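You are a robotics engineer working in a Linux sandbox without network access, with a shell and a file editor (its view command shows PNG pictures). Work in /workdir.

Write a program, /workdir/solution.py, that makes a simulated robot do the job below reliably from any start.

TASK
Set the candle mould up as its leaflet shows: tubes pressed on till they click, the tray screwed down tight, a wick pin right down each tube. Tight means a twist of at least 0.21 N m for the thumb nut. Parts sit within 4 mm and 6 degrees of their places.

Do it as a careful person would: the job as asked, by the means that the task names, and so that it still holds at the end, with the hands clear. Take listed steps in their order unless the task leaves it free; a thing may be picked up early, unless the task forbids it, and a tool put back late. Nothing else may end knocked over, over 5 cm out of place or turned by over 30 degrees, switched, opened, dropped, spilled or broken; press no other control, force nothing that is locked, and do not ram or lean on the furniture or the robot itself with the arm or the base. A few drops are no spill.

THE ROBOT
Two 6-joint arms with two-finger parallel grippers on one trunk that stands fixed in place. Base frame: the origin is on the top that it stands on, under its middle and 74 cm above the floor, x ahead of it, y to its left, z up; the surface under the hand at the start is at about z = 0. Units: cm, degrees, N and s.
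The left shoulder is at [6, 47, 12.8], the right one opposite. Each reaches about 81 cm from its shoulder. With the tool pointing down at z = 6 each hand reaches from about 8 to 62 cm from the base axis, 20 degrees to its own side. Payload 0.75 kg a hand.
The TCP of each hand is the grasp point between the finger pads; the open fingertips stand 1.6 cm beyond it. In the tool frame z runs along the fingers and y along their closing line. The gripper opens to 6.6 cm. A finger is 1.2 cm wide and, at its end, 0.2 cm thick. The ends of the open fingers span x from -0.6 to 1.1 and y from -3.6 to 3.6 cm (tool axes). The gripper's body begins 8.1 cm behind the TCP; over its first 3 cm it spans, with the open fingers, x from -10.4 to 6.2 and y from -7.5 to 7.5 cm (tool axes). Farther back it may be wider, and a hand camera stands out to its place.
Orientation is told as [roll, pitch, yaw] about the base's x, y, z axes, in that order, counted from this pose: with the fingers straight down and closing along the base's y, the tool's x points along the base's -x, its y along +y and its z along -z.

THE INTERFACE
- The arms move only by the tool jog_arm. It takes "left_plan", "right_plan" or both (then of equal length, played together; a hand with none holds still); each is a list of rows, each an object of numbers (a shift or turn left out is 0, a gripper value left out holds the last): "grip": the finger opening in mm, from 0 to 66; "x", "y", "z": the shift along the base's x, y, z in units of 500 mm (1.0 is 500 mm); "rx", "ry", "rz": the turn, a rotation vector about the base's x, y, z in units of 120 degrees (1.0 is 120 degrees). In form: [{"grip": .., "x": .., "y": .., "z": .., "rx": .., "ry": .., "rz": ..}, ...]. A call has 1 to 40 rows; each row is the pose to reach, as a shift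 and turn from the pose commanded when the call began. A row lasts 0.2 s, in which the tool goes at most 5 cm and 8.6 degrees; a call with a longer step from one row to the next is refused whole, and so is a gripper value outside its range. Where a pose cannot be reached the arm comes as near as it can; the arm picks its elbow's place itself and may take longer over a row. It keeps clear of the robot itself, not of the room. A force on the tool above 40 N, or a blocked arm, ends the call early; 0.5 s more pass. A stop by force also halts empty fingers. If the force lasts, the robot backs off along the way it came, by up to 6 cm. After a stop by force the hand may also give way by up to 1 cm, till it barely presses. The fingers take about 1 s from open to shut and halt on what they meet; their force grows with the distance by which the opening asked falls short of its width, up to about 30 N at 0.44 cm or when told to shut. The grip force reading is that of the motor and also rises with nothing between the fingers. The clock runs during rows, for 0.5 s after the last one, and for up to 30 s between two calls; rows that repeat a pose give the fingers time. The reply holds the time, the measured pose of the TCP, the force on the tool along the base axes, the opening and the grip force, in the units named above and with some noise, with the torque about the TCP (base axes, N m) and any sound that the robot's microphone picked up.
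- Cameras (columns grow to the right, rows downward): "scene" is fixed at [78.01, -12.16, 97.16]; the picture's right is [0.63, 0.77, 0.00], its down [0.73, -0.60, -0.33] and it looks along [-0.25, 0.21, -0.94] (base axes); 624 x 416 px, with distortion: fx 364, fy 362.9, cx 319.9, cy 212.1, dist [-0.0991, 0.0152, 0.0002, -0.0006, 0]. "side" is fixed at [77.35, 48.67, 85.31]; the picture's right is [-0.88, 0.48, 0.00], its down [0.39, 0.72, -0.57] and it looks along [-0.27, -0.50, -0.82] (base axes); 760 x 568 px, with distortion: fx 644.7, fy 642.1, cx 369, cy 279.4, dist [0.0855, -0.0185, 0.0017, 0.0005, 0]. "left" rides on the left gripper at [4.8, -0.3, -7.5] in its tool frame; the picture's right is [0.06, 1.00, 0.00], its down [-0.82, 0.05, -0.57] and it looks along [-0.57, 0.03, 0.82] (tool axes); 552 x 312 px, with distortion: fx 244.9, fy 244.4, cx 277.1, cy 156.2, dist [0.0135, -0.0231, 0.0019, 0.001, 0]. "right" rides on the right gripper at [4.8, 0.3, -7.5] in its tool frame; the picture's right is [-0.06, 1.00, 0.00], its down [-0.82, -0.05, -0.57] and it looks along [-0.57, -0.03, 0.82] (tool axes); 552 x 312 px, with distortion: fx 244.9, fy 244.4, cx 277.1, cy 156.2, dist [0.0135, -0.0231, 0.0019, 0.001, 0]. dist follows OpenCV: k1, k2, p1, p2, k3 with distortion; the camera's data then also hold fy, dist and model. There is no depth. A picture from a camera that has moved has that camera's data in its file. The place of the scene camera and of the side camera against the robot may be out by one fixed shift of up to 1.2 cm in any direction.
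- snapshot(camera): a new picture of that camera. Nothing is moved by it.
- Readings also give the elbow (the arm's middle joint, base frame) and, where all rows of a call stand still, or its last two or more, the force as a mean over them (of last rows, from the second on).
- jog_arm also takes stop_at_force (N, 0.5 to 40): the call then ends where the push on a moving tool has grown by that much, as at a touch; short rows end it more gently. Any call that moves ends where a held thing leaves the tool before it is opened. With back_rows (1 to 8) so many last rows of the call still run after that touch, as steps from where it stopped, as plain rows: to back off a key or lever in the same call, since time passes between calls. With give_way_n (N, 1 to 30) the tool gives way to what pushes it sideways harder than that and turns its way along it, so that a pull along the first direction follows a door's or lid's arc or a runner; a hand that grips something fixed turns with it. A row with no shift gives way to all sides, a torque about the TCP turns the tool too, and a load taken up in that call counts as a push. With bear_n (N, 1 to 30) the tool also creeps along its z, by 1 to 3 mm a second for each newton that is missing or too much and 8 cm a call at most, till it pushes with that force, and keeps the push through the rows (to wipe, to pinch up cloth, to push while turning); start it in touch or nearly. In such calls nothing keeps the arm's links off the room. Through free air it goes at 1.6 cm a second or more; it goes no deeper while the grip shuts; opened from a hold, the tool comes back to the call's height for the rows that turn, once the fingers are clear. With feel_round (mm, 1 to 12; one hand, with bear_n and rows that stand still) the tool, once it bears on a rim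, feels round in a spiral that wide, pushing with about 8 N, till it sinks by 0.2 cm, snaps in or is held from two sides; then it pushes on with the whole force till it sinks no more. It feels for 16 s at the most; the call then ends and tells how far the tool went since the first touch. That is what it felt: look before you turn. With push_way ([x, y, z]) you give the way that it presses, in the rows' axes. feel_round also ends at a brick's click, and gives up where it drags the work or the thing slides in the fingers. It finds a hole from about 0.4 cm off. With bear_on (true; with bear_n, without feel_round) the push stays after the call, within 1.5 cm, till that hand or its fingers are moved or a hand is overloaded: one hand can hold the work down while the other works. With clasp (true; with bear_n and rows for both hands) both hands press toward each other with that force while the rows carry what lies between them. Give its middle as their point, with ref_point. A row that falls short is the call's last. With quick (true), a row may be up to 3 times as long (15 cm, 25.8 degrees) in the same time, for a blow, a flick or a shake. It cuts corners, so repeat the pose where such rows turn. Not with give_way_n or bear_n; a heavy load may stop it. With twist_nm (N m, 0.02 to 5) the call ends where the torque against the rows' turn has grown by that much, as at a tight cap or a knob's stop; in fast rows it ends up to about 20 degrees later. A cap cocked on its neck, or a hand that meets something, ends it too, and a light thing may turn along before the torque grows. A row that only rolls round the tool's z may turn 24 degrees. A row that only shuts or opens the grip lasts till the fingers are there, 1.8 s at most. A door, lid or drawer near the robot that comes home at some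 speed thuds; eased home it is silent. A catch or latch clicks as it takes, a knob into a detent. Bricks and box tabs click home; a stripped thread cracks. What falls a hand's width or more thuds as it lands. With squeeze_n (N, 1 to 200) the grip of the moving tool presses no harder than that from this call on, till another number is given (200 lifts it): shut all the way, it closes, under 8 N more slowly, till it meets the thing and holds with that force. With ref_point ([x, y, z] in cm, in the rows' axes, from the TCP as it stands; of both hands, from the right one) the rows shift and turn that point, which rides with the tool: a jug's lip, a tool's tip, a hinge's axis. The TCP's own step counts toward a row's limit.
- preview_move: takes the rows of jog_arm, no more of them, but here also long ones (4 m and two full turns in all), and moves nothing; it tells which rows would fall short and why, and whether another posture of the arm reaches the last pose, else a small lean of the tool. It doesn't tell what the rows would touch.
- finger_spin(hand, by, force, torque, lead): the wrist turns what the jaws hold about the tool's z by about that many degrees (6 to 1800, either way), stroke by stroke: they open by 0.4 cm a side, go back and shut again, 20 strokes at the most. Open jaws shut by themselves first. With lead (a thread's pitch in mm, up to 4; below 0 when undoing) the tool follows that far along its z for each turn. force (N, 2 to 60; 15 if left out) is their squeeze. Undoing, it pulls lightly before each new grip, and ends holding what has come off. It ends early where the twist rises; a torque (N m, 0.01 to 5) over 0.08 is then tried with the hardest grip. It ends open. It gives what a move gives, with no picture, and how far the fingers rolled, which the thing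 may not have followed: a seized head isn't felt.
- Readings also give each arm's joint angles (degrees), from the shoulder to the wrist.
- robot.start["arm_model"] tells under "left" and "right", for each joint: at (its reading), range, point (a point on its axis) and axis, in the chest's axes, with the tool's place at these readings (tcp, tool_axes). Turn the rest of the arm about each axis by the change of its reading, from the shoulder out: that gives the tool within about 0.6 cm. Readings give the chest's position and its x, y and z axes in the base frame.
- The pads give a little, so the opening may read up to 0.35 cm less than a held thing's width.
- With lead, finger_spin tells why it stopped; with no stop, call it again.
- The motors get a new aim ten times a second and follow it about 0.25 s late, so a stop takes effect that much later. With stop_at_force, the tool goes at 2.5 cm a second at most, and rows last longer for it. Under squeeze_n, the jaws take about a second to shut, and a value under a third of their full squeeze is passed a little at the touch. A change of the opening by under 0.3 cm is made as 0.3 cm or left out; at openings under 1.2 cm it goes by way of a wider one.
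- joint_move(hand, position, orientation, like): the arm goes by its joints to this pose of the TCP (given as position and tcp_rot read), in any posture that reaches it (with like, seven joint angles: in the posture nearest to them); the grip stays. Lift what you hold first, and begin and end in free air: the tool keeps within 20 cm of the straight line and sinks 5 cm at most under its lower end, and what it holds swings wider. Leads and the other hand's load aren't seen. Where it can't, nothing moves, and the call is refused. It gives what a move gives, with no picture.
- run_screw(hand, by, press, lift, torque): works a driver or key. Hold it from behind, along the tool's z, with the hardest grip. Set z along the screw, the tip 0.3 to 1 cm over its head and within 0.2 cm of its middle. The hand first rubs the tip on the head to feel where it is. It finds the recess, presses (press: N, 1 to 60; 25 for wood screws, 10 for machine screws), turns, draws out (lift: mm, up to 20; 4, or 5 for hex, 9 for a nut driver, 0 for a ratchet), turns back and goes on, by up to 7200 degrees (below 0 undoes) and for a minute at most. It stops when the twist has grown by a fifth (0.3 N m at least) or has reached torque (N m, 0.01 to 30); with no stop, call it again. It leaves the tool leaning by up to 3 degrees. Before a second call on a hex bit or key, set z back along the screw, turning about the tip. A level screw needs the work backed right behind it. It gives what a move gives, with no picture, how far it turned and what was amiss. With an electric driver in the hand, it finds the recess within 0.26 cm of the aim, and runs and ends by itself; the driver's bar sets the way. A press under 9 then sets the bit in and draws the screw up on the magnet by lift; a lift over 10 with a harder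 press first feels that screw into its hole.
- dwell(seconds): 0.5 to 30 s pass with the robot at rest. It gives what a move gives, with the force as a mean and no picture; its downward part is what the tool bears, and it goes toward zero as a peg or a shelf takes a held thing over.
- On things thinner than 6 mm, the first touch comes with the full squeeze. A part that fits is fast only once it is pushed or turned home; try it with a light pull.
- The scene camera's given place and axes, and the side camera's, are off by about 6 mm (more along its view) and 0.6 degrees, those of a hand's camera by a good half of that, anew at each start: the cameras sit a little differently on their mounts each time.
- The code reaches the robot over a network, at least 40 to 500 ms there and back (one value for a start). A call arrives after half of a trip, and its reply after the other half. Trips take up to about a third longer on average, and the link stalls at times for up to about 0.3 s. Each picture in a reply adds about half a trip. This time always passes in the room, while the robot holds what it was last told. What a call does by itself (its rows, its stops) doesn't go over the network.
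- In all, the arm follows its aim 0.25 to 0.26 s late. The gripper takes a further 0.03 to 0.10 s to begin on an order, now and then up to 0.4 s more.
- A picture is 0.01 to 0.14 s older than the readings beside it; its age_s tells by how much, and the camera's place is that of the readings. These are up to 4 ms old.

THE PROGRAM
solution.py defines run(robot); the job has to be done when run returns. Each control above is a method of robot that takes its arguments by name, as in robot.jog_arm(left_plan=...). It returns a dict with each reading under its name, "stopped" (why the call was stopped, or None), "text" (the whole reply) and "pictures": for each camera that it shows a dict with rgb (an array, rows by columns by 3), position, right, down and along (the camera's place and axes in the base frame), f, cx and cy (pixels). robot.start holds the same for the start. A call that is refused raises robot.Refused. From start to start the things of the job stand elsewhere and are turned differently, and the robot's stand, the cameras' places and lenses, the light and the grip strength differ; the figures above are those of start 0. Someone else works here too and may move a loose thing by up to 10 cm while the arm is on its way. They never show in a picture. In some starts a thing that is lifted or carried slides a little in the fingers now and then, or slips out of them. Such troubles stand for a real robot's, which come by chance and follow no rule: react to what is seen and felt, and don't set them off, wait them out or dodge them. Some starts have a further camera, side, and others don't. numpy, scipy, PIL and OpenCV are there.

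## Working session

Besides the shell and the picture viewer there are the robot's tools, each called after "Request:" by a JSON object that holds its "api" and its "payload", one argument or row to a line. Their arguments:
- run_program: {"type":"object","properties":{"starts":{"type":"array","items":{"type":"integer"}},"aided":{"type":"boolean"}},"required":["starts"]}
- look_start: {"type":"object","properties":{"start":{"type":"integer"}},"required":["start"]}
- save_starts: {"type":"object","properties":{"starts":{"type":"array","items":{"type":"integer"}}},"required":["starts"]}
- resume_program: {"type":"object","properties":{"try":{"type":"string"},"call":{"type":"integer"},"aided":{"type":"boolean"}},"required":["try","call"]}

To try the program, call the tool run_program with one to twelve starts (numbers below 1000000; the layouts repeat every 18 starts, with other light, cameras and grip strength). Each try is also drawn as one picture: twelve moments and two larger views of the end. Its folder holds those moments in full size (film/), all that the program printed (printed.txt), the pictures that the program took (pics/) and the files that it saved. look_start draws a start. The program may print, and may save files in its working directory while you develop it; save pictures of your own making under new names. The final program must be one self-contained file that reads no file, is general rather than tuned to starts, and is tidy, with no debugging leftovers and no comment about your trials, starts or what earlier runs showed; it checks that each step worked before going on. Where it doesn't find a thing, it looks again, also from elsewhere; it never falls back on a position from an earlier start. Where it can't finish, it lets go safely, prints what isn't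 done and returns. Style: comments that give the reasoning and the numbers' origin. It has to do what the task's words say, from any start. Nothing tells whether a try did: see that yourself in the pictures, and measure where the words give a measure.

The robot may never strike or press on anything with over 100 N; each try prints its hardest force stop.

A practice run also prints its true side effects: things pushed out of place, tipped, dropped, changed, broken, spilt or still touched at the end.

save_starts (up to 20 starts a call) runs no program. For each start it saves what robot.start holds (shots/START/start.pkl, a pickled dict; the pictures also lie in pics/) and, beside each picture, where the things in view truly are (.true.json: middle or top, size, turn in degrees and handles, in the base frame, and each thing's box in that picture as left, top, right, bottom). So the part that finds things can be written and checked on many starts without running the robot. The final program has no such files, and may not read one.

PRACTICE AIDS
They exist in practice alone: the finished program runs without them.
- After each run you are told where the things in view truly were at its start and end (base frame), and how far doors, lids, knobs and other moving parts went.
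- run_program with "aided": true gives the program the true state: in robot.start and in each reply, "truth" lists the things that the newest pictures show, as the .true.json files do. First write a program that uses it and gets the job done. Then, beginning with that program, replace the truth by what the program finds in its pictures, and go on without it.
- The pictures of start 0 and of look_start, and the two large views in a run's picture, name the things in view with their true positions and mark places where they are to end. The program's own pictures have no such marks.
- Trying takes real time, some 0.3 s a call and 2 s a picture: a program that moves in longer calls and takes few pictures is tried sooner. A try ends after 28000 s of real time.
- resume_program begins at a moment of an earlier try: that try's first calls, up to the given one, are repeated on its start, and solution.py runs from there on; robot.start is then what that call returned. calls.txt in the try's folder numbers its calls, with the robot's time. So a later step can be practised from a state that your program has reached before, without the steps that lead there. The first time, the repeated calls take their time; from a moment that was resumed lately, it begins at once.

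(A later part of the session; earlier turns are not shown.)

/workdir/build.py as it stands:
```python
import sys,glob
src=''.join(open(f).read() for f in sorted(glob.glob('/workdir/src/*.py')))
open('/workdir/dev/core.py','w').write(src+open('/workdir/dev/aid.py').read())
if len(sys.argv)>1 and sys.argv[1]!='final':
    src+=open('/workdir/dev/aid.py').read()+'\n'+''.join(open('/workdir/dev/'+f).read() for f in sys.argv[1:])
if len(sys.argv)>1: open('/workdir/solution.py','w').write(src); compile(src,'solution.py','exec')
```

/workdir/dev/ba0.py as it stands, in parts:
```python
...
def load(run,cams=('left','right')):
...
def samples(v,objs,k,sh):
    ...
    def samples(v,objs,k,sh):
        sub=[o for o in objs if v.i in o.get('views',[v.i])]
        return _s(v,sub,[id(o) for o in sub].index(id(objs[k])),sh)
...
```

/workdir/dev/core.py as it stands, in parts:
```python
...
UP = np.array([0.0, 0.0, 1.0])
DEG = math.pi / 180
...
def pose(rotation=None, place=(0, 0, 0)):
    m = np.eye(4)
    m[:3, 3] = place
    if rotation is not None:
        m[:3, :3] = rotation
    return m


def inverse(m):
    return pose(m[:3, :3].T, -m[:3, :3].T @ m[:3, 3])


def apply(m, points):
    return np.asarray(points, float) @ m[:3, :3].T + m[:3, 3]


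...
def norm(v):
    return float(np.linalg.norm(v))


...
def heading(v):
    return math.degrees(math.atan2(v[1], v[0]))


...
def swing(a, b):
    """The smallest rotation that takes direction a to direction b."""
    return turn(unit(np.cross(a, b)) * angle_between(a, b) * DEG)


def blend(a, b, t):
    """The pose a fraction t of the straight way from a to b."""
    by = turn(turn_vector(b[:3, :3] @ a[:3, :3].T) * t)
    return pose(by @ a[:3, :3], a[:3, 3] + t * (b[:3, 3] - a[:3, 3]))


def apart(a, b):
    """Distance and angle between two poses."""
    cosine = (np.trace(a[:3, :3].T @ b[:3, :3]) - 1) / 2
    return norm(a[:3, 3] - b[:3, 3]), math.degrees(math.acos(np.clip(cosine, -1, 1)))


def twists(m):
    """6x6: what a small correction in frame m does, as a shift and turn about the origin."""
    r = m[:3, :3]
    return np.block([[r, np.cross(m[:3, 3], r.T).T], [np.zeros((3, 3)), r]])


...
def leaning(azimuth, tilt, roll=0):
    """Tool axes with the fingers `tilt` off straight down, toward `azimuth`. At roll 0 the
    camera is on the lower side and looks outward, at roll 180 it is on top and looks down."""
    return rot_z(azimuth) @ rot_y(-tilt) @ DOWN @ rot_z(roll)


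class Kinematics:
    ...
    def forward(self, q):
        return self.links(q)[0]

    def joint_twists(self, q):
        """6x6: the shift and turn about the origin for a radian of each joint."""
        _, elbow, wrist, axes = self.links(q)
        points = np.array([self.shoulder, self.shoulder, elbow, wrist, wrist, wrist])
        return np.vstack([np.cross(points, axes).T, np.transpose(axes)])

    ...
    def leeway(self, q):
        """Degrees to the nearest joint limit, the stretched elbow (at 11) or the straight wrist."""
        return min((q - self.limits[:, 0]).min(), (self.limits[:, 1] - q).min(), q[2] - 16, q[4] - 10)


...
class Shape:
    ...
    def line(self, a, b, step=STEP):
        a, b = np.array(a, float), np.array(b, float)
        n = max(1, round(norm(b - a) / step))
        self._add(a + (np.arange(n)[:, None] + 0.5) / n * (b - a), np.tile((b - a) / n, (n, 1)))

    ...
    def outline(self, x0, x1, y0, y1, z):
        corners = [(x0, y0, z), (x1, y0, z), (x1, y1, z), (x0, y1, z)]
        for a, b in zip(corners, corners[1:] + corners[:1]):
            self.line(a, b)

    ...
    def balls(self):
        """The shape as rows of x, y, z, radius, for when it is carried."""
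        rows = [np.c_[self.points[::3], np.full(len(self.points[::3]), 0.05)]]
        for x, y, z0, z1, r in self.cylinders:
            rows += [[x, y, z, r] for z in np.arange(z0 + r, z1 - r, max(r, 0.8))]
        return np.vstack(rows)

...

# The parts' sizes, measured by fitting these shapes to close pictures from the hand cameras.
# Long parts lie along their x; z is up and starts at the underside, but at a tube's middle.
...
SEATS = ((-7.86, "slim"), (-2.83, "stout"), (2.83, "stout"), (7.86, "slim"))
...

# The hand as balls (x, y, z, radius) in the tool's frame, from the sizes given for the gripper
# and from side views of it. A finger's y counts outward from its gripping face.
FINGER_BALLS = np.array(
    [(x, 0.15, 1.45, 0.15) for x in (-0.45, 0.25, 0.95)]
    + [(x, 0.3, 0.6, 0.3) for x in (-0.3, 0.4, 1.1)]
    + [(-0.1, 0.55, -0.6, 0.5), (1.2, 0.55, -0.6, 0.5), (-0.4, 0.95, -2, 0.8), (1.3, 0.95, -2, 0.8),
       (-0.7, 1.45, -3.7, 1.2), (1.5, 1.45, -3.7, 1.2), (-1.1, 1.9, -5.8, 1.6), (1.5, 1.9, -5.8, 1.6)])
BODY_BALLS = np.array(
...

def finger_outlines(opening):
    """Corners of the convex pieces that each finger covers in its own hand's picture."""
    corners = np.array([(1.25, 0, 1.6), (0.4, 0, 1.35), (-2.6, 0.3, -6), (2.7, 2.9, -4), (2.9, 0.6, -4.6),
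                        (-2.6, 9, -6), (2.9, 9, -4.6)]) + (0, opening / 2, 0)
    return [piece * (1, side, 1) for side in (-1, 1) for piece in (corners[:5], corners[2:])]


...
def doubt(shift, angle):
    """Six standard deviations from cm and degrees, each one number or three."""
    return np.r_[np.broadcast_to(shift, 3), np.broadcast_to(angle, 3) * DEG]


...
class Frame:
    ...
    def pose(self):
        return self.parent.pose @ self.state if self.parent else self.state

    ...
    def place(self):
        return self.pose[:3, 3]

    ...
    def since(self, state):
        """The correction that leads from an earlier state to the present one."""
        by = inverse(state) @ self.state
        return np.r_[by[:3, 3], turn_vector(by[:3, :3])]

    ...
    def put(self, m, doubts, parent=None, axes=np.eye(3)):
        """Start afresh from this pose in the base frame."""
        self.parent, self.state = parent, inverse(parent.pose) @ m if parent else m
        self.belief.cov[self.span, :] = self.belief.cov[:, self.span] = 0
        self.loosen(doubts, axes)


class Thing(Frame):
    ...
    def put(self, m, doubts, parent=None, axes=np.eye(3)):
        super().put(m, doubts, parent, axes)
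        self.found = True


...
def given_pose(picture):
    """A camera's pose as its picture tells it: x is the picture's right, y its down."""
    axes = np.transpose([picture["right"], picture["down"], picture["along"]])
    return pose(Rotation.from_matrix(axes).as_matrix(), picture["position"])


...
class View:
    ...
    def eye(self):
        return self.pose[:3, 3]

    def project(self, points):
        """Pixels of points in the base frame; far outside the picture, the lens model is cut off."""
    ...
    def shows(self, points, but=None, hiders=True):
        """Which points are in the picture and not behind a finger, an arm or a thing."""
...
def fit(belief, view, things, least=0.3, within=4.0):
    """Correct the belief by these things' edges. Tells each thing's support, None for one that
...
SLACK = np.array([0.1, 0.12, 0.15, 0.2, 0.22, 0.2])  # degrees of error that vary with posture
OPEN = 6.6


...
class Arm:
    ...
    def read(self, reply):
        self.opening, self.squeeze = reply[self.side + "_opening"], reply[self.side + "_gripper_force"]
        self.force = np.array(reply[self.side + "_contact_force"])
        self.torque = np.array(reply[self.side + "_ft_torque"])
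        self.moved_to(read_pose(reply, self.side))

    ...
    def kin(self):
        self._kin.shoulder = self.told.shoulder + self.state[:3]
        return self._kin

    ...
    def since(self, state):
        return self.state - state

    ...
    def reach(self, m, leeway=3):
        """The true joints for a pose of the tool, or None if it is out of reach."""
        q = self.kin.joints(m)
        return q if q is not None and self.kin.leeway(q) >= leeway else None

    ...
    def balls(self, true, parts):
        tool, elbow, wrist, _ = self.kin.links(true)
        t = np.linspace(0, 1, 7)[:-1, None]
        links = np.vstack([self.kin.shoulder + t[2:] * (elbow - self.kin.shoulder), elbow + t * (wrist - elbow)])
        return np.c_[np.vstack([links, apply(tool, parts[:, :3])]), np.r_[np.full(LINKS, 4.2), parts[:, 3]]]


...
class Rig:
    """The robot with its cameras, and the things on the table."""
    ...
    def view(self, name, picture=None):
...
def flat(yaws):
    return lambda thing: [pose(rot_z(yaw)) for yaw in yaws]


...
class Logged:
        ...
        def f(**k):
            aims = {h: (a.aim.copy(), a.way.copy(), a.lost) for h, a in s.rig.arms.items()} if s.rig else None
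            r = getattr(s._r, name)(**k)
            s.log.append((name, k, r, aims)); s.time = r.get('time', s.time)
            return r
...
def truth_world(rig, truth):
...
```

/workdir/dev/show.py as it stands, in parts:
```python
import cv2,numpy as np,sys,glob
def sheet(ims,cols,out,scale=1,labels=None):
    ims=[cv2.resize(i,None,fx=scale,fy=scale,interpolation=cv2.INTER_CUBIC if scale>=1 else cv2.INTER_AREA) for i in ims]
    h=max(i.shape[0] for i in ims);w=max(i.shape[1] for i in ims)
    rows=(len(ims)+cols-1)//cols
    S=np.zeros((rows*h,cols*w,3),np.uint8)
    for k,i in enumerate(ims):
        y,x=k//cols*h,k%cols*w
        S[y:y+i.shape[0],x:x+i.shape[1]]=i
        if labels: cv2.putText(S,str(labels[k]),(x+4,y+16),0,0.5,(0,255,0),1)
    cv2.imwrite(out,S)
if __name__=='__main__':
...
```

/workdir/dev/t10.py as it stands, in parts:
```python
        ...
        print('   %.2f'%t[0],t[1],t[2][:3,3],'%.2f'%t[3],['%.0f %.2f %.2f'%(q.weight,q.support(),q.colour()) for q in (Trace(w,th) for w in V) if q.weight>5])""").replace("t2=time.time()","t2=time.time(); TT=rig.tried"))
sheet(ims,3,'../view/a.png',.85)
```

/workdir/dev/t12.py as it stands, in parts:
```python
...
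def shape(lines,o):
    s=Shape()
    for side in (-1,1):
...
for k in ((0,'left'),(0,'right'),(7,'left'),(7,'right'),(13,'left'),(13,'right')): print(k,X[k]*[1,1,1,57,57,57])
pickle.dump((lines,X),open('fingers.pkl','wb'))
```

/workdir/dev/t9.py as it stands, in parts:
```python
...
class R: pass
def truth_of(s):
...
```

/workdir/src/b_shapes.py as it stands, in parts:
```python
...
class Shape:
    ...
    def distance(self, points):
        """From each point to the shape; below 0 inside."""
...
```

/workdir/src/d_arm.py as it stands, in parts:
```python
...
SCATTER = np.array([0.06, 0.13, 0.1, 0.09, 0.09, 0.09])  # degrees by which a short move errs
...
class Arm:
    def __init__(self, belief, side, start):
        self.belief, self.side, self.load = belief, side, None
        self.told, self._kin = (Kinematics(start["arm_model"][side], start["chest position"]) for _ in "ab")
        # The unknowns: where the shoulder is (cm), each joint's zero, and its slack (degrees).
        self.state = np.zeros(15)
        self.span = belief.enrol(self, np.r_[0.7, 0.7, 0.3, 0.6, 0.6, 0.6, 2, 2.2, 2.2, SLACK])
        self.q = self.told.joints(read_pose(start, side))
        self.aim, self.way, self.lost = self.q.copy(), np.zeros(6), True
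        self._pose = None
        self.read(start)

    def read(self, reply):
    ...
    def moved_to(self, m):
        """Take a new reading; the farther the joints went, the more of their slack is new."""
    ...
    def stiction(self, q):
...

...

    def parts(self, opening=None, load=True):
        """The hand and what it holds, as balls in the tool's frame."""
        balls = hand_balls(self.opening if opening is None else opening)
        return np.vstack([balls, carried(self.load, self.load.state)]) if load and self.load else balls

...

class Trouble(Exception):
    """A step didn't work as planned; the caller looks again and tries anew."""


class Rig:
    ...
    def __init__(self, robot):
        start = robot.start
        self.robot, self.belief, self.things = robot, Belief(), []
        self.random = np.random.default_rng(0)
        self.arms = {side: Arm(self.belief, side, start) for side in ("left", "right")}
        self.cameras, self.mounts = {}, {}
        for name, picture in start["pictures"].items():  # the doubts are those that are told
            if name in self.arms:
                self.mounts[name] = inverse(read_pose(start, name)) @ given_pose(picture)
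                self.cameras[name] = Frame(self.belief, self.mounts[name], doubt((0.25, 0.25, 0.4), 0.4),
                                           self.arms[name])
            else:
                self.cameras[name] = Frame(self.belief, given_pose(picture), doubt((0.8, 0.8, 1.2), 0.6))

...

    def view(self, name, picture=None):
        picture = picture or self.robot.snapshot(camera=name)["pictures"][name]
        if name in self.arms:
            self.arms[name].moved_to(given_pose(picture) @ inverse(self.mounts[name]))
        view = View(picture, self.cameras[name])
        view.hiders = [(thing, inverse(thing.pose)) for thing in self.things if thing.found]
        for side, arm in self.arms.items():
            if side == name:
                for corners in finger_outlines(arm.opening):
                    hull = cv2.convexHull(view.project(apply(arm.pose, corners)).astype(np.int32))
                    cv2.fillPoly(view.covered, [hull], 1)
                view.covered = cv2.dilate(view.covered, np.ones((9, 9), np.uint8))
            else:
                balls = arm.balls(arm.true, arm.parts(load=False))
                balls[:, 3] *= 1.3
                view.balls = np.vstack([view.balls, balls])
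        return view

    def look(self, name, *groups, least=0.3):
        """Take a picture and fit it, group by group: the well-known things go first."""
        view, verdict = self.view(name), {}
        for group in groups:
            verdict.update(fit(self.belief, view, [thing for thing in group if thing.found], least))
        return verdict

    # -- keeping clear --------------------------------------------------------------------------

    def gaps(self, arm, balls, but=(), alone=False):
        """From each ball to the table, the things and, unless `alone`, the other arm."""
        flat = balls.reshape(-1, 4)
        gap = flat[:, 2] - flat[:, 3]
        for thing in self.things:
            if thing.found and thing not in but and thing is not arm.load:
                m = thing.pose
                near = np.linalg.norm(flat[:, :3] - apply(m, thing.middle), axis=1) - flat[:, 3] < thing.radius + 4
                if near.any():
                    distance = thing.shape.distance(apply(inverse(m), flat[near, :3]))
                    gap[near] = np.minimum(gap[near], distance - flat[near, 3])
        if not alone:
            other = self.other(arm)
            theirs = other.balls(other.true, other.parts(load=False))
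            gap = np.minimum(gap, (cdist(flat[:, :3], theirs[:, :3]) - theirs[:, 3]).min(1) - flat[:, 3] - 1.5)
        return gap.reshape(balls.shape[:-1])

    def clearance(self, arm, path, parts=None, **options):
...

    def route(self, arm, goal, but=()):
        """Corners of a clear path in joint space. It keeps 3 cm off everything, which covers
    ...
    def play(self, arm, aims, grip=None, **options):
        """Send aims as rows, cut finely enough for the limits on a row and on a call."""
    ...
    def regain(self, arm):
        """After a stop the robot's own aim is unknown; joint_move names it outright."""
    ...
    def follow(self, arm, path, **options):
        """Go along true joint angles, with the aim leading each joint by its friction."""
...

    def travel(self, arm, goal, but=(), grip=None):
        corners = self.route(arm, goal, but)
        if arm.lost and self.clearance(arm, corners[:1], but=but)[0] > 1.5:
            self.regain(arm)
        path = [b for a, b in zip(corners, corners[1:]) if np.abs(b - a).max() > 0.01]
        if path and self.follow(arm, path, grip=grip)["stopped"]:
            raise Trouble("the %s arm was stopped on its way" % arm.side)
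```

```bash
cd /workdir/dev; cat > t13.py <<'E'
from t9 import *
for s in range(18):
    r=R(); r.start=pickle.load(open(f'../shots/{s}/start.pkl','rb')); rig=Rig(r); W=truth_world(rig,truth_of(s)); f=W['foot'][0]
    def least_tilt(a,p,elbow=40):
        for tilt in range(0,91,5):
            q=a.reach(pose(leaning(heading(p-a.kin.shoulder),tilt,0),p))
            if q is not None and q[2]>=elbow: return '%2d'%tilt
        return '--'
    o='%2d (%.0f %3.0f %3.0f) '%(s,*f.place[:2],heading(f.pose[:,0]))
    L,Rr=rig.arms['left'],rig.arms['right']
    sg=np.sign(f.pose[1,0])
    for name,xs,z in (('tube',[x for x,_ in SEATS],9),('nut',(-13.1,13.1),14.5),('pin',[x for x,_ in SEATS],23.5)):
        o+=' | '+name+' '+' '.join(least_tilt(Rr,apply(f.pose,(sg*x,0,z)))+'/'+least_tilt(L,apply(f.pose,(sg*x,0,z))) for x in xs)
    o+=' | tray '+least_tilt(Rr,W['tray'][0].place+UP)+'/'+least_tilt(L,W['tray'][0].place+UP)+' '+least_tilt(Rr,f.place+15*UP)+'/'+least_tilt(L,f.place+15*UP)
    o+=' | '+' '.join(least_tilt(L,n.place) for n in W['nut'])
    print(o)
E
python3 t13.py
```

```text
 0 (41   5  88)  | tube  5/15 15/ 5 25/ 0 40/ 0 | nut  0/30 60/ 0 | pin 20/30 30/20 40/10 55/ 0 | tray 45/20 25/ 5 |  0  0
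 1 (44   6  87)  | tube 10/20 20/10 35/ 0 45/ 0 | nut  0/35 --/ 0 | pin 25/35 35/25 50/15 60/ 5 | tray --/35 30/10 |  0  0
 2 (44  -0  82)  | tube  0/30  5/20 20/10 30/ 0 | nut  0/45 50/ 0 | pin 10/45 20/35 35/25 45/15 | tray 30/40 20/20 |  0  0
 3 (35   5  95)  | tube  0/ 5  5/ 0 15/ 0 30/ 0 | nut  0/25 45/ 0 | pin 10/25 20/10 35/ 0 45/ 0 | tray 35/10 15/ 0 |  0  0
 4 (45   5  83)  | tube 10/20 20/10 35/ 0 50/ 0 | nut  5/35 --/ 0 | pin 25/35 35/25 50/15 65/10 | tray --/30 35/10 |  0  0
 5 (49   1 112)  | tube 20/40 25/30 30/15 35/ 0 | nut 20/65 50/ 0 | pin 35/55 40/45 45/30 50/15 | tray --/50 30/25 |  0  5
 6 (45   6  83)  | tube 10/15 20/10 35/ 0 50/ 0 | nut  5/35 --/ 0 | pin 25/35 35/25 50/15 65/ 5 | tray 40/30 35/10 |  0  0
 7 (46  -1  90)  | tube  0/35 10/25 20/15 35/ 5 | nut  0/55 50/ 0 | pin 15/50 25/40 35/30 50/20 | tray 45/40 20/25 | 15  0
 8 (55   1  90)  | tube 20/50 30/40 45/25 55/20 | nut 20/-- --/15 | pin 35/65 45/50 55/40 70/35 | tray 55/-- 40/35 |  0  0
 9 (43   6  75)  | tube  5/15 20/ 5 35/ 0 50/ 0 | nut  0/30 --/ 0 | pin 20/30 35/20 45/15 60/10 | tray 55/35 30/ 5 |  0  0
10 (45  -1  87)  | tube  0/35 10/20 20/10 30/ 0 | nut  0/50 50/ 0 | pin 15/50 25/35 35/25 45/20 | tray 40/40 20/20 | 15  0
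11 (44   6  81)  | tube  5/15 20/ 5 35/ 0 45/ 0 | nut  0/30 --/ 0 | pin 25/30 35/25 45/15 60/ 5 | tray 45/30 30/ 5 |  0  5
12 (45   0  74)  | tube  0/30 10/20 25/10 35/ 5 | nut  0/45 55/ 5 | pin 15/45 25/35 40/25 50/20 | tray 45/55 20/20 |  5  0
13 (47   5  90)  | tube 15/25 25/15 35/ 5 50/ 0 | nut 10/40 --/ 0 | pin 30/40 40/30 50/20 65/10 | tray 50/35 35/15 |  5  0
14 (44   7 -91)  | tube 10/15 25/ 5 35/ 0 50/ 0 | nut  5/35 --/ 0 | pin 30/30 40/25 50/10 65/ 5 | tray --/35 35/ 5 |  0  0
15 (44   7 113)  | tube 20/20 25/ 5 35/ 0 40/ 0 | nut 15/40 55/ 0 | pin 35/35 40/25 45/10 55/ 0 | tray 55/35 35/ 5 |  0  0
16 (45   5  90)  | tube 10/20 20/10 35/ 0 45/ 0 | nut  5/40 65/ 0 | pin 25/35 35/25 45/15 60/ 5 | tray 50/25 30/10 |  0  0
17 (44  -3  90)  | tube  0/40  0/30 15/15 25/ 5 | nut  0/60 40/ 0 | pin 10/55 20/45 30/30 40/20 | tray 25/45 15/25 | 15  0
```

```bash
cd /workdir; python3 - <<'E'
import re
p='src/b_shapes.py'; s=open(p).read()
i=s.index('def finger_outlines')
s=s[:i]+'''def fingers_shape():
    """The edges of the open fingers that their own camera sees: tip, inner and outer outline."""
    s = Shape()
    for side in (-1, 1):
        for a, b in (((0.85, 0.01, 1.61), (0.2, 0, 1.6)), ((-0.2, 0.02, 1.37), (-2.05, 0.54, -3.68)),
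                     ((0.92, 0.3, 1.35), (1.72, 2.06, -2.67))):
            s.line(*(np.array([a, b]) + (0, OPEN / 2, 0)) * (1, side, 1), step=0.15)
    return s


def finger_outlines(opening):
    """Corners of the convex pieces that each finger covers in its own hand's picture."""
    tip = [(0.9, 0, 1.6), (-0.14, 0, 1.55), (0.9, 0.25, 1.55), (1.85, 2.3, -3.2), (-2.4, 0.65, -4.6)]
    body = [(2.55, 0.9, -3.6), (2.55, 8, -3.6), (-2.4, 0.65, -4.6), (-2.4, 8, -4.6)]
    return [(np.array(piece) + (0, opening / 2, 0)) * (1, side, 1) for side in (-1, 1) for piece in (tip, body)]
'''
s=s.replace('''# The hand as balls''','''OPEN = 6.6
# The hand as balls''')
s=s.replace("[(x, 0.15, 1.45, 0.15) for x in (-0.45, 0.25, 0.95)]","[(x, 0.15, 1.45, 0.15) for x in (-0.05, 0.4, 0.8)]")
s=s.replace("[(x, 0.3, 0.6, 0.3) for x in (-0.3, 0.4, 1.1)]","[(x, 0.3, 0.6, 0.3) for x in (-0.2, 0.3, 0.85)]")
s=s.replace("[(-0.1, 0.55, -0.6, 0.5), (1.2, 0.55, -0.6, 0.5), (-0.4, 0.95, -2, 0.8), (1.3, 0.95, -2, 0.8),\n       (-0.7, 1.45, -3.7, 1.2), (1.5, 1.45, -3.7, 1.2), (-1.1, 1.9, -5.8, 1.6), (1.5, 1.9, -5.8, 1.6)])",
"[(-0.4, 0.6, -0.6, 0.55), (0.9, 0.6, -0.6, 0.55), (-0.7, 1, -2, 0.85), (1, 1, -2, 0.85),\n       (-0.9, 1.45, -3.7, 1.2), (1.4, 1.45, -3.7, 1.2), (-1.2, 1.9, -5.8, 1.6), (1.5, 1.9, -5.8, 1.6)])")
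open(p,'w').write(s)
p='src/d_arm.py'; s=open(p).read()
s=s.replace("OPEN = 6.6\n","")
open(p,'w').write(s)
E
python3 build.py; cd dev; cat > t14.py <<'E'
from core import *
from show import sheet
ims=[]
L=pickle.load(open(f'../runs/004_start0/log.pkl','rb')); st=L[0][2] if len(L[0])>2 else L[0][1]
class R: pass
r=R(); r.start=st; rig=Rig(r); a=rig.arms['right']
f=Thing(rig.belief,'fingers',fingers_shape()); f.put(a.pose,doubt(.02,.1),a)
for i in (4,8,12,16):
    a.read(L[i-1][-2] if len(L[i-1])>3 else L[i-1][-1]); pic=(L[i][2])['pictures']['right']; v=rig.view('right',pic)
    if i==4:
        v.covered[:]=0; print(fit(rig.belief,v,[f]),rig.cameras['right'].since(rig.mounts['right'])); v=rig.view('right',pic)
    im=v.rgb[...,::-1].copy(); im[cv2.morphologyEx(v.covered,cv2.MORPH_GRADIENT,np.ones((2,2)))>0]=(0,255,0); ims.append(im)
sheet(ims,2,'../view/a.png')
X=pickle.load(open('fingers.pkl','rb'))[1]
for s in range(18):
    r.start=pickle.load(open(f'../shots/{s}/start.pkl','rb')); rig=Rig(r); o=''
    for h,a in rig.arms.items():
        f=Thing(rig.belief,'fingers',fingers_shape()); f.put(a.pose,doubt(.02,.1),a); v=rig.view(h,r.start['pictures'][h]); v.covered[:]=0; v.balls=v.balls[:0]
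        vd=fit(rig.belief,v,[f]); c=rig.cameras[h]; o+=' %.2f %s %s'%(vd[f],c.since(rig.mounts[h])[:3],(c.since(rig.mounts[h])-X[s,h])[:3])
    print(s,o)
print(np.sqrt(np.diag(rig.belief.cov)[c.span]))
E
python3 t14.py
```

```text
Traceback (most recent call last):
  File "/workdir/dev/t14.py", line 9, in <module>
    a.read(L[i-1][-2] if len(L[i-1])>3 else L[i-1][-1]); pic=(L[i][2])['pictures']['right']; v=rig.view('right',pic)
    ~~~~~~^^^^^^^^^^^^^^^^^^^^^^^^^^^^^^^^^^^^^^^^^^^^^
  File "/workdir/dev/core.py", line 855, in read
    self.opening, self.squeeze = reply[self.side + "_opening"], reply[self.side + "_gripper_force"]
                                 ~~~~~^^^^^^^^^^^^^^^^^^^^^^^^
TypeError: 'float' object is not subscriptable
```

View /workdir/view/a.png

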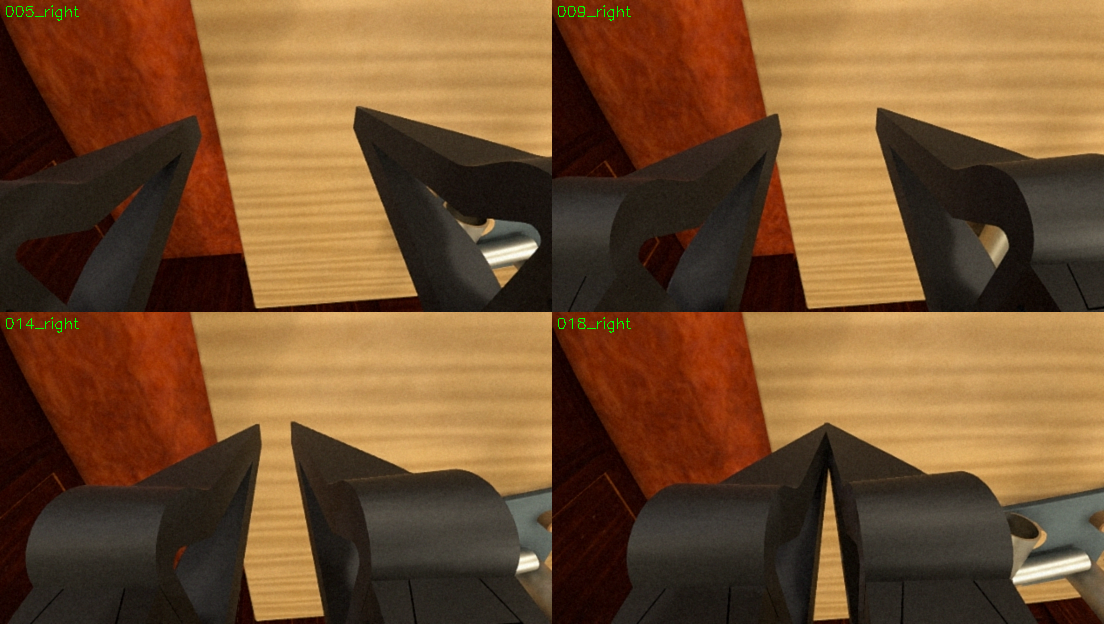

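```bash
cd /workdir/dev; sed -i "s/a.read(L\[i-1\]\[-2\] if len(L\[i-1\])>3 else L\[i-1\]\[-1\])/a.read(L[i-1][2])/" t14.py; python3 t14.py
```

```text
{<core.Thing object at 0x7fe438cb86e0>: 0.9928298513557863} [ 0.19 -0.22 -0.38 -0.   -0.   -0.  ]
0  0.89 [-0.14  0.2   0.1 ] [ 0.    0.01 -0.05] 0.95 [ 0.2  -0.22 -0.38] [ 0.01  0.02 -0.03]
1  0.92 [ 0.46 -0.54  0.28] [-0.01 -0.89  0.88] 0.96 [ 0.19 -0.19  0.34] [-0.02 -0.68  0.67]
2  0.86 [0.12 0.19 0.11] [-0.02  0.02 -0.04] 0.91 [-0.16 -0.17 -0.31] [-0.    0.02 -0.04]
3  0.95 [ 0.14 -0.05  0.16] [ 0.01  0.01 -0.05] 0.98 [ 0.18 -0.21 -0.07] [ 0.    0.02 -0.03]
4  0.94 [-0.02 -0.19  0.31] [ 0.    0.02 -0.02] 0.95 [0.11 0.   0.35] [-0.01  0.02 -0.01]
5  0.96 [ 0.05 -0.23 -0.09] [ 0.    0.02 -0.01] 0.97 [-0.4  -0.16 -0.14] [ 0.    0.02 -0.01]
6  0.89 [-0.31 -0.03  0.28] [-0.03  0.   -0.06] 0.94 [-0.17 -0.17  0.31] [ 0.01  0.03 -0.03]
7  0.90 [ 0.21 -0.38  0.25] [-0.01 -0.66  0.67] 0.93 [-0.08 -0.08  0.6 ] [ 0.03  0.   -0.05]
8  1.00 [ 0.09 -0.13  0.51] [-0.01  0.02 -0.03] 0.98 [ 0.04  0.34 -0.19] [-0.    0.02 -0.03]
9  0.91 [-0.21  0.09 -0.69] [-0.01  0.02 -0.03] 0.92 [0.39 0.08 0.26] [ 0.02  0.02 -0.04]
10  0.94 [ 0.1   0.37 -0.54] [-0.01  0.   -0.02] 0.94 [ 0.08 -0.17 -0.48] [-0.03  0.02 -0.03]
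11  0.94 [-0.28 -0.13  0.26] [-0.    0.03 -0.05] 0.96 [0.26 0.17 0.45] [ 0.    0.02 -0.05]
12  0.99 [-0.72  0.22 -0.38] [ 0.    0.02 -0.03] 0.96 [-0.18  0.04 -0.22] [ 0.01  0.04 -0.04]
13  0.89 [0.1  0.18 0.01] [ 0.01  0.02 -0.04] 0.94 [ 0.48 -0.12 -0.67] [-0.02  0.03 -0.03]
14  0.91 [-0.26 -0.46  0.4 ] [ 0.01  0.03 -0.03] 0.92 [-0.13  0.14 -0.42] [ 0.01  0.01 -0.03]
15  0.88 [ 0.32 -0.06 -0.04] [-0.02  0.03 -0.05] 0.99 [-0.09 -0.25  0.45] [ 0.01  0.03 -0.05]
16  0.94 [-0.09  0.15 -0.39] [ 0.    0.02 -0.03] 0.99 [-0.22 -0.14 -0.11] [ 0.01  0.02 -0.03]
17  0.92 [-0.04  0.04  0.37] [ 0.    0.02 -0.02] 0.97 [0.26 0.2  0.38] [-0.01  0.02 -0.02]
[0.03 0.03 0.03 0.   0.   0.  ]
```

View /workdir/view/a.png

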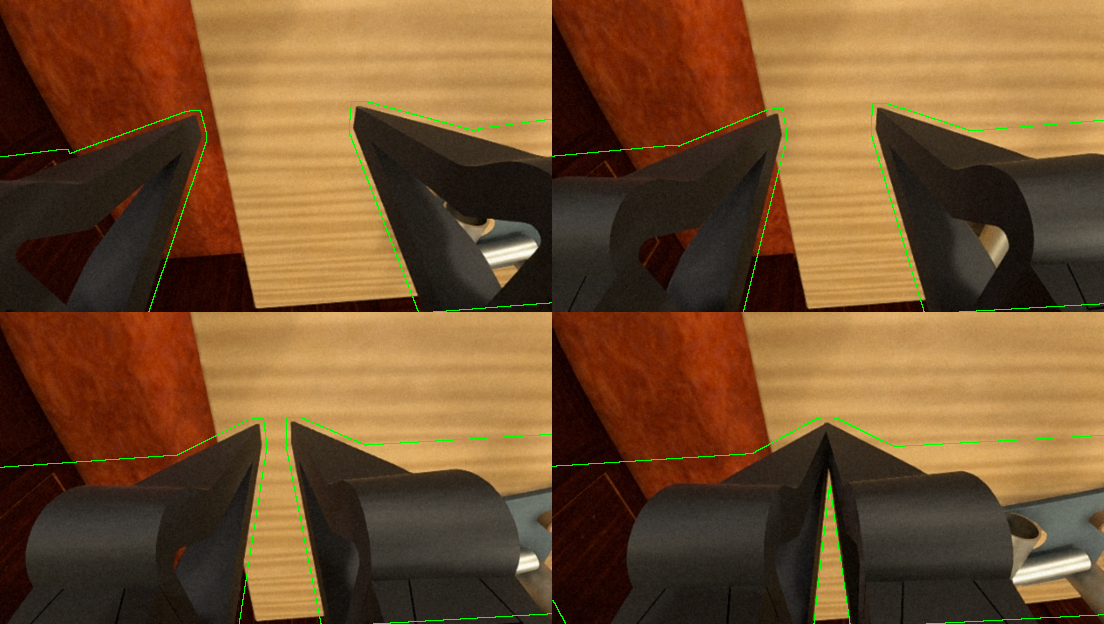

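```bash
cd /workdir; python3 - <<'E'
p='src/b_shapes.py'; s=open(p).read()
s=s.replace("(1.85, 2.3, -3.2), (-2.4, 0.65, -4.6)]","(1.85, 2.3, -3.2), (-2.6, 0.55, -5.7)]").replace("body = [(2.55, 0.9, -3.6), (2.55, 8, -3.6), (-2.4, 0.65, -4.6), (-2.4, 8, -4.6)]","body = [(2.25, 0.9, -3.6), (2.25, 8, -3.6), (-2.6, 0.55, -5.7), (-2.6, 8, -5.7)]")
open(p,'w').write(s)

p='src/d_arm.py'; s=open(p).read()
s=s.replace('''        self._pose = None
        self.read(start)
''','''        self._pose, self.sighted = None, False
        self.fingers = Thing(belief, "fingers", fingers_shape())
        self.fingers.put(self.pose, doubt(0.02, 0.1), self)
        self.read(start)
''')
s=s.replace('''    def parts(self, opening=None, load=True):''','''    def strain(self, q):
        """What a posture costs. With the elbow nearly straight, the robot reads forces that
        aren't there and stops."""
        return max(0, (55 - q[2]) / 12) ** 2 + max(0, (20 - self.kin.leeway(q)) / 8) ** 2

    def parts(self, opening=None, load=True):''')
s=s.replace('''        self.cameras, self.mounts = {}, {}
''','''        self.cameras, self.mounts, self.samples = {}, {}, {}
''')
i=s.index('    def view(self, name'); j=s.index('    # -- keeping clear')
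s=s[:i]+'''    def view(self, name, picture=None):
        picture = picture or self.robot.snapshot(camera=name)["pictures"][name]
        own = self.arms.get(name)
        if own:
            own.moved_to(given_pose(picture) @ inverse(self.mounts[name]))
        view = View(picture, self.cameras[name])
        if own and not own.sighted and own.opening > OPEN - 0.05:
            # The open fingers show how the camera sits on its hand, to 0.3 mm.
            own.sighted = (fit(self.belief, view, [own.fingers], least=0.7)[own.fingers] or 0) >= 0.7
            self.samples[name] = view
        view.hiders = [(thing, inverse(thing.pose)) for thing in self.things if thing.found]
        for arm in self.arms.values():
            if arm is own:
                for corners in finger_outlines(arm.opening):
                    hull = cv2.convexHull(view.project(apply(arm.pose, corners)).astype(np.int32))
                    cv2.fillPoly(view.covered, [hull], 1)
                view.covered = cv2.dilate(view.covered, np.ones((9, 9), np.uint8))
            else:
                balls = arm.balls(arm.true, arm.parts(load=False))
                view.balls = np.vstack([view.balls, balls * (1, 1, 1, 1.3)])
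        return view

    def vantages(self, arm, points, distances, slopes, avoid=None, dislike=lambda sight: 0):
        """Postures from which the arm's camera sees these points, the best one first. `avoid`
        holds balls where the other arm is yet to go, `dislike` prices a line of sight."""
        mount, other, target = self.cameras[arm.side].state, self.other(arm), points.mean(0)
        above_fingers = swing((0, -0.3, 1), UP)  # that part of the picture is free
        options = []
        for far, slope, azimuth, roll in itertools.product(
                distances, slopes, range(0, 360, 20), range(0, 360, 45)):
            axes = leaning(azimuth, 90 - slope, roll)
            q = arm.reach(pose(axes @ above_fingers, target - far * axes[:, 2]) @ inverse(mount), 8)
            if q is not None:
                options.append((arm.strain(q) + far / 8 + dislike(axes[:, 2]) + norm(q - arm.true) / 300, q))
        probe, rated = copy.copy(self.samples[arm.side]), []
        probe.hiders = [(thing, inverse(thing.pose)) for thing in self.things if thing.found]
        probe.balls = other.balls(other.true, other.parts(load=False)) * (1, 1, 1, 1.3)
        for cost, q in sorted(options, key=lambda option: option[0]):
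            if len(rated) >= 4 and cost > rated[3][0]:
                break
            balls = arm.balls(q, arm.parts(OPEN))
            if self.gaps(arm, balls).min() > 3 and (avoid is None or between(balls, avoid).min() > 4.5):
                probe.pose = arm.kin.forward(q) @ mount
                rated.append((cost + 10 * (1 - probe.shows(points).mean()), q))
                rated.sort(key=lambda option: option[0])
        return [q for _, q in rated[:4]]

'''+s[j:]
s=s.replace('''            theirs = other.balls(other.true, other.parts(load=False))
            gap = np.minimum(gap, (cdist(flat[:, :3], theirs[:, :3]) - theirs[:, 3]).min(1) - flat[:, 3] - 1.5)
''','''            gap = np.minimum(gap, between(flat, other.balls(other.true, other.parts(load=False))) - 1.5)
''')
s=s.replace('''class Trouble(''','''def between(balls, others):
    return (cdist(balls[:, :3], others[:, :3]) - others[:, 3]).min(1) - balls[:, 3]


class Trouble(''')
s=s.replace('''    def gaps(self, arm, balls, but=(), alone=False):
        """From each ball to the table, the things and, unless `alone`, the other arm."""''','''    def gaps(self, arm, balls, but=(), alone=False, soft=()):
        """From each ball to the table, the things and, unless `alone`, the other arm. The
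        `soft` things roll or slide aside, and may be nudged by 0.7 cm."""''')
s=s.replace('''                    distance = thing.shape.distance(apply(inverse(m), flat[near, :3]))
                    gap[near] = np.minimum(gap[near], distance - flat[near, 3])
''','''                    off = thing.shape.distance(apply(inverse(m), flat[near, :3])) - flat[near, 3]
                    gap[near] = np.minimum(gap[near], np.maximum(off, 0.07 + off / 10) if thing in soft else off)
''')
i=s.index('    def travel(self')
s=s[:i]+'''    def travel(self, arm, goal, but=(), grip=None):
        """Go to true joint angles through free air. Friction alone can stop a call, so a stop
        ends it only if it comes twice at the same place."""
        stops = []
        while True:
            corners = self.route(arm, goal, but)
            if arm.lost and self.clearance(arm, corners[:1], but=but)[0] > 1.5:
                self.regain(arm)
            path = [b for a, b in zip(corners, corners[1:]) if np.abs(b - a).max() > 0.01]
            if not path or not self.follow(arm, path, grip=grip)["stopped"]:
                return
            stops.append(arm.pose)
            if len(stops) > 3 or any(apart(m, arm.pose)[0] < 3 for m in stops[:-1]):
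                raise Trouble("the %s arm was stopped on its way" % arm.side)

    def glide(self, arm, goal, step=1.5, **options):
        """Go straight to a true pose, by `step` cm a row."""
        far, angle = apart(arm.pose, goal)
        n = int(max(far, angle / 4) / step) + 1
        path = [arm.reach(blend(arm.pose, goal, (k + 1) / n), 0) for k in range(n)]
        if any(q is None for q in path):
            raise Trouble("out of the %s arm's reach" % arm.side)
        return self.follow(arm, path, **options)

    def settle(self, arm, goal, within, at=None, weights=(1, 1, 1, 3, 3, 3), tries=5):
        """Close in on a true pose by the readings. The miss is taken at the point `at`, with
        weights on its shifts and turns (cm a radian). Every joint that moves adds its own
        scatter, so only those are moved that gain more than that. Tells the miss that is left."""
        weigh = np.diag(weights) @ twists(pose(place=-(goal[:3, 3] if at is None else at)))
        for left in range(tries, -1, -1):
            target = arm.reach(goal, 0)
            if target is None:
                raise Trouble("out of the %s arm's reach" % arm.side)
            columns = weigh @ arm.kin.joint_twists(arm.true) * DEG
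            miss = columns @ (target - arm.true)
            if norm(miss) < within or not left:
                return norm(miss)
            best, noise = (np.inf,), np.linalg.norm(columns, axis=0) * SCATTER
            for chosen in list(itertools.product((0, 1), repeat=6))[1:]:
                some = columns * chosen
                step = np.linalg.solve(some.T @ some + np.eye(6) * 0.02 ** 2, some.T @ miss)
                turning = np.sign(step) * (np.sign(step) - arm.way)  # 2 where a joint turns back
                cost = norm(some @ step - miss) ** 2 + norm(noise * chosen * (1 + turning / 4)) ** 2
                best = min(best, (cost, list(step)))
            way = np.where(best[1], np.sign(best[1]), arm.way)
            aim = arm.aim + best[1] + 0.8 * (way - arm.way) * arm.stiction(arm.q)
            arm.way = way
            if self.play(arm, [aim])["stopped"]:
                raise Trouble("the %s hand met something" % arm.side)

    def grip(self, arm, opening):
        return self.play(arm, [arm.aim], grip=opening)
'''
open(p,'w').write(s)
E
cat runs/004_start0/calls.txt | head -8; python3 - <<'E'
import pickle
L=pickle.load(open('/workdir/runs/008_start7/log.pkl','rb'))
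for l in L:
    if l[2].get('stopped'): print(l[2]['text']); print([k for k in l[2]]); break
E
```

```text
1 2.5 s jog_arm
2 4.5 s jog_arm
3 5.5 s jog_arm
4 5.6 s snapshot
5 6.8 s jog_arm
6 6.9 s snapshot
7 8.2 s jog_arm
8 8.3 s snapshot
```

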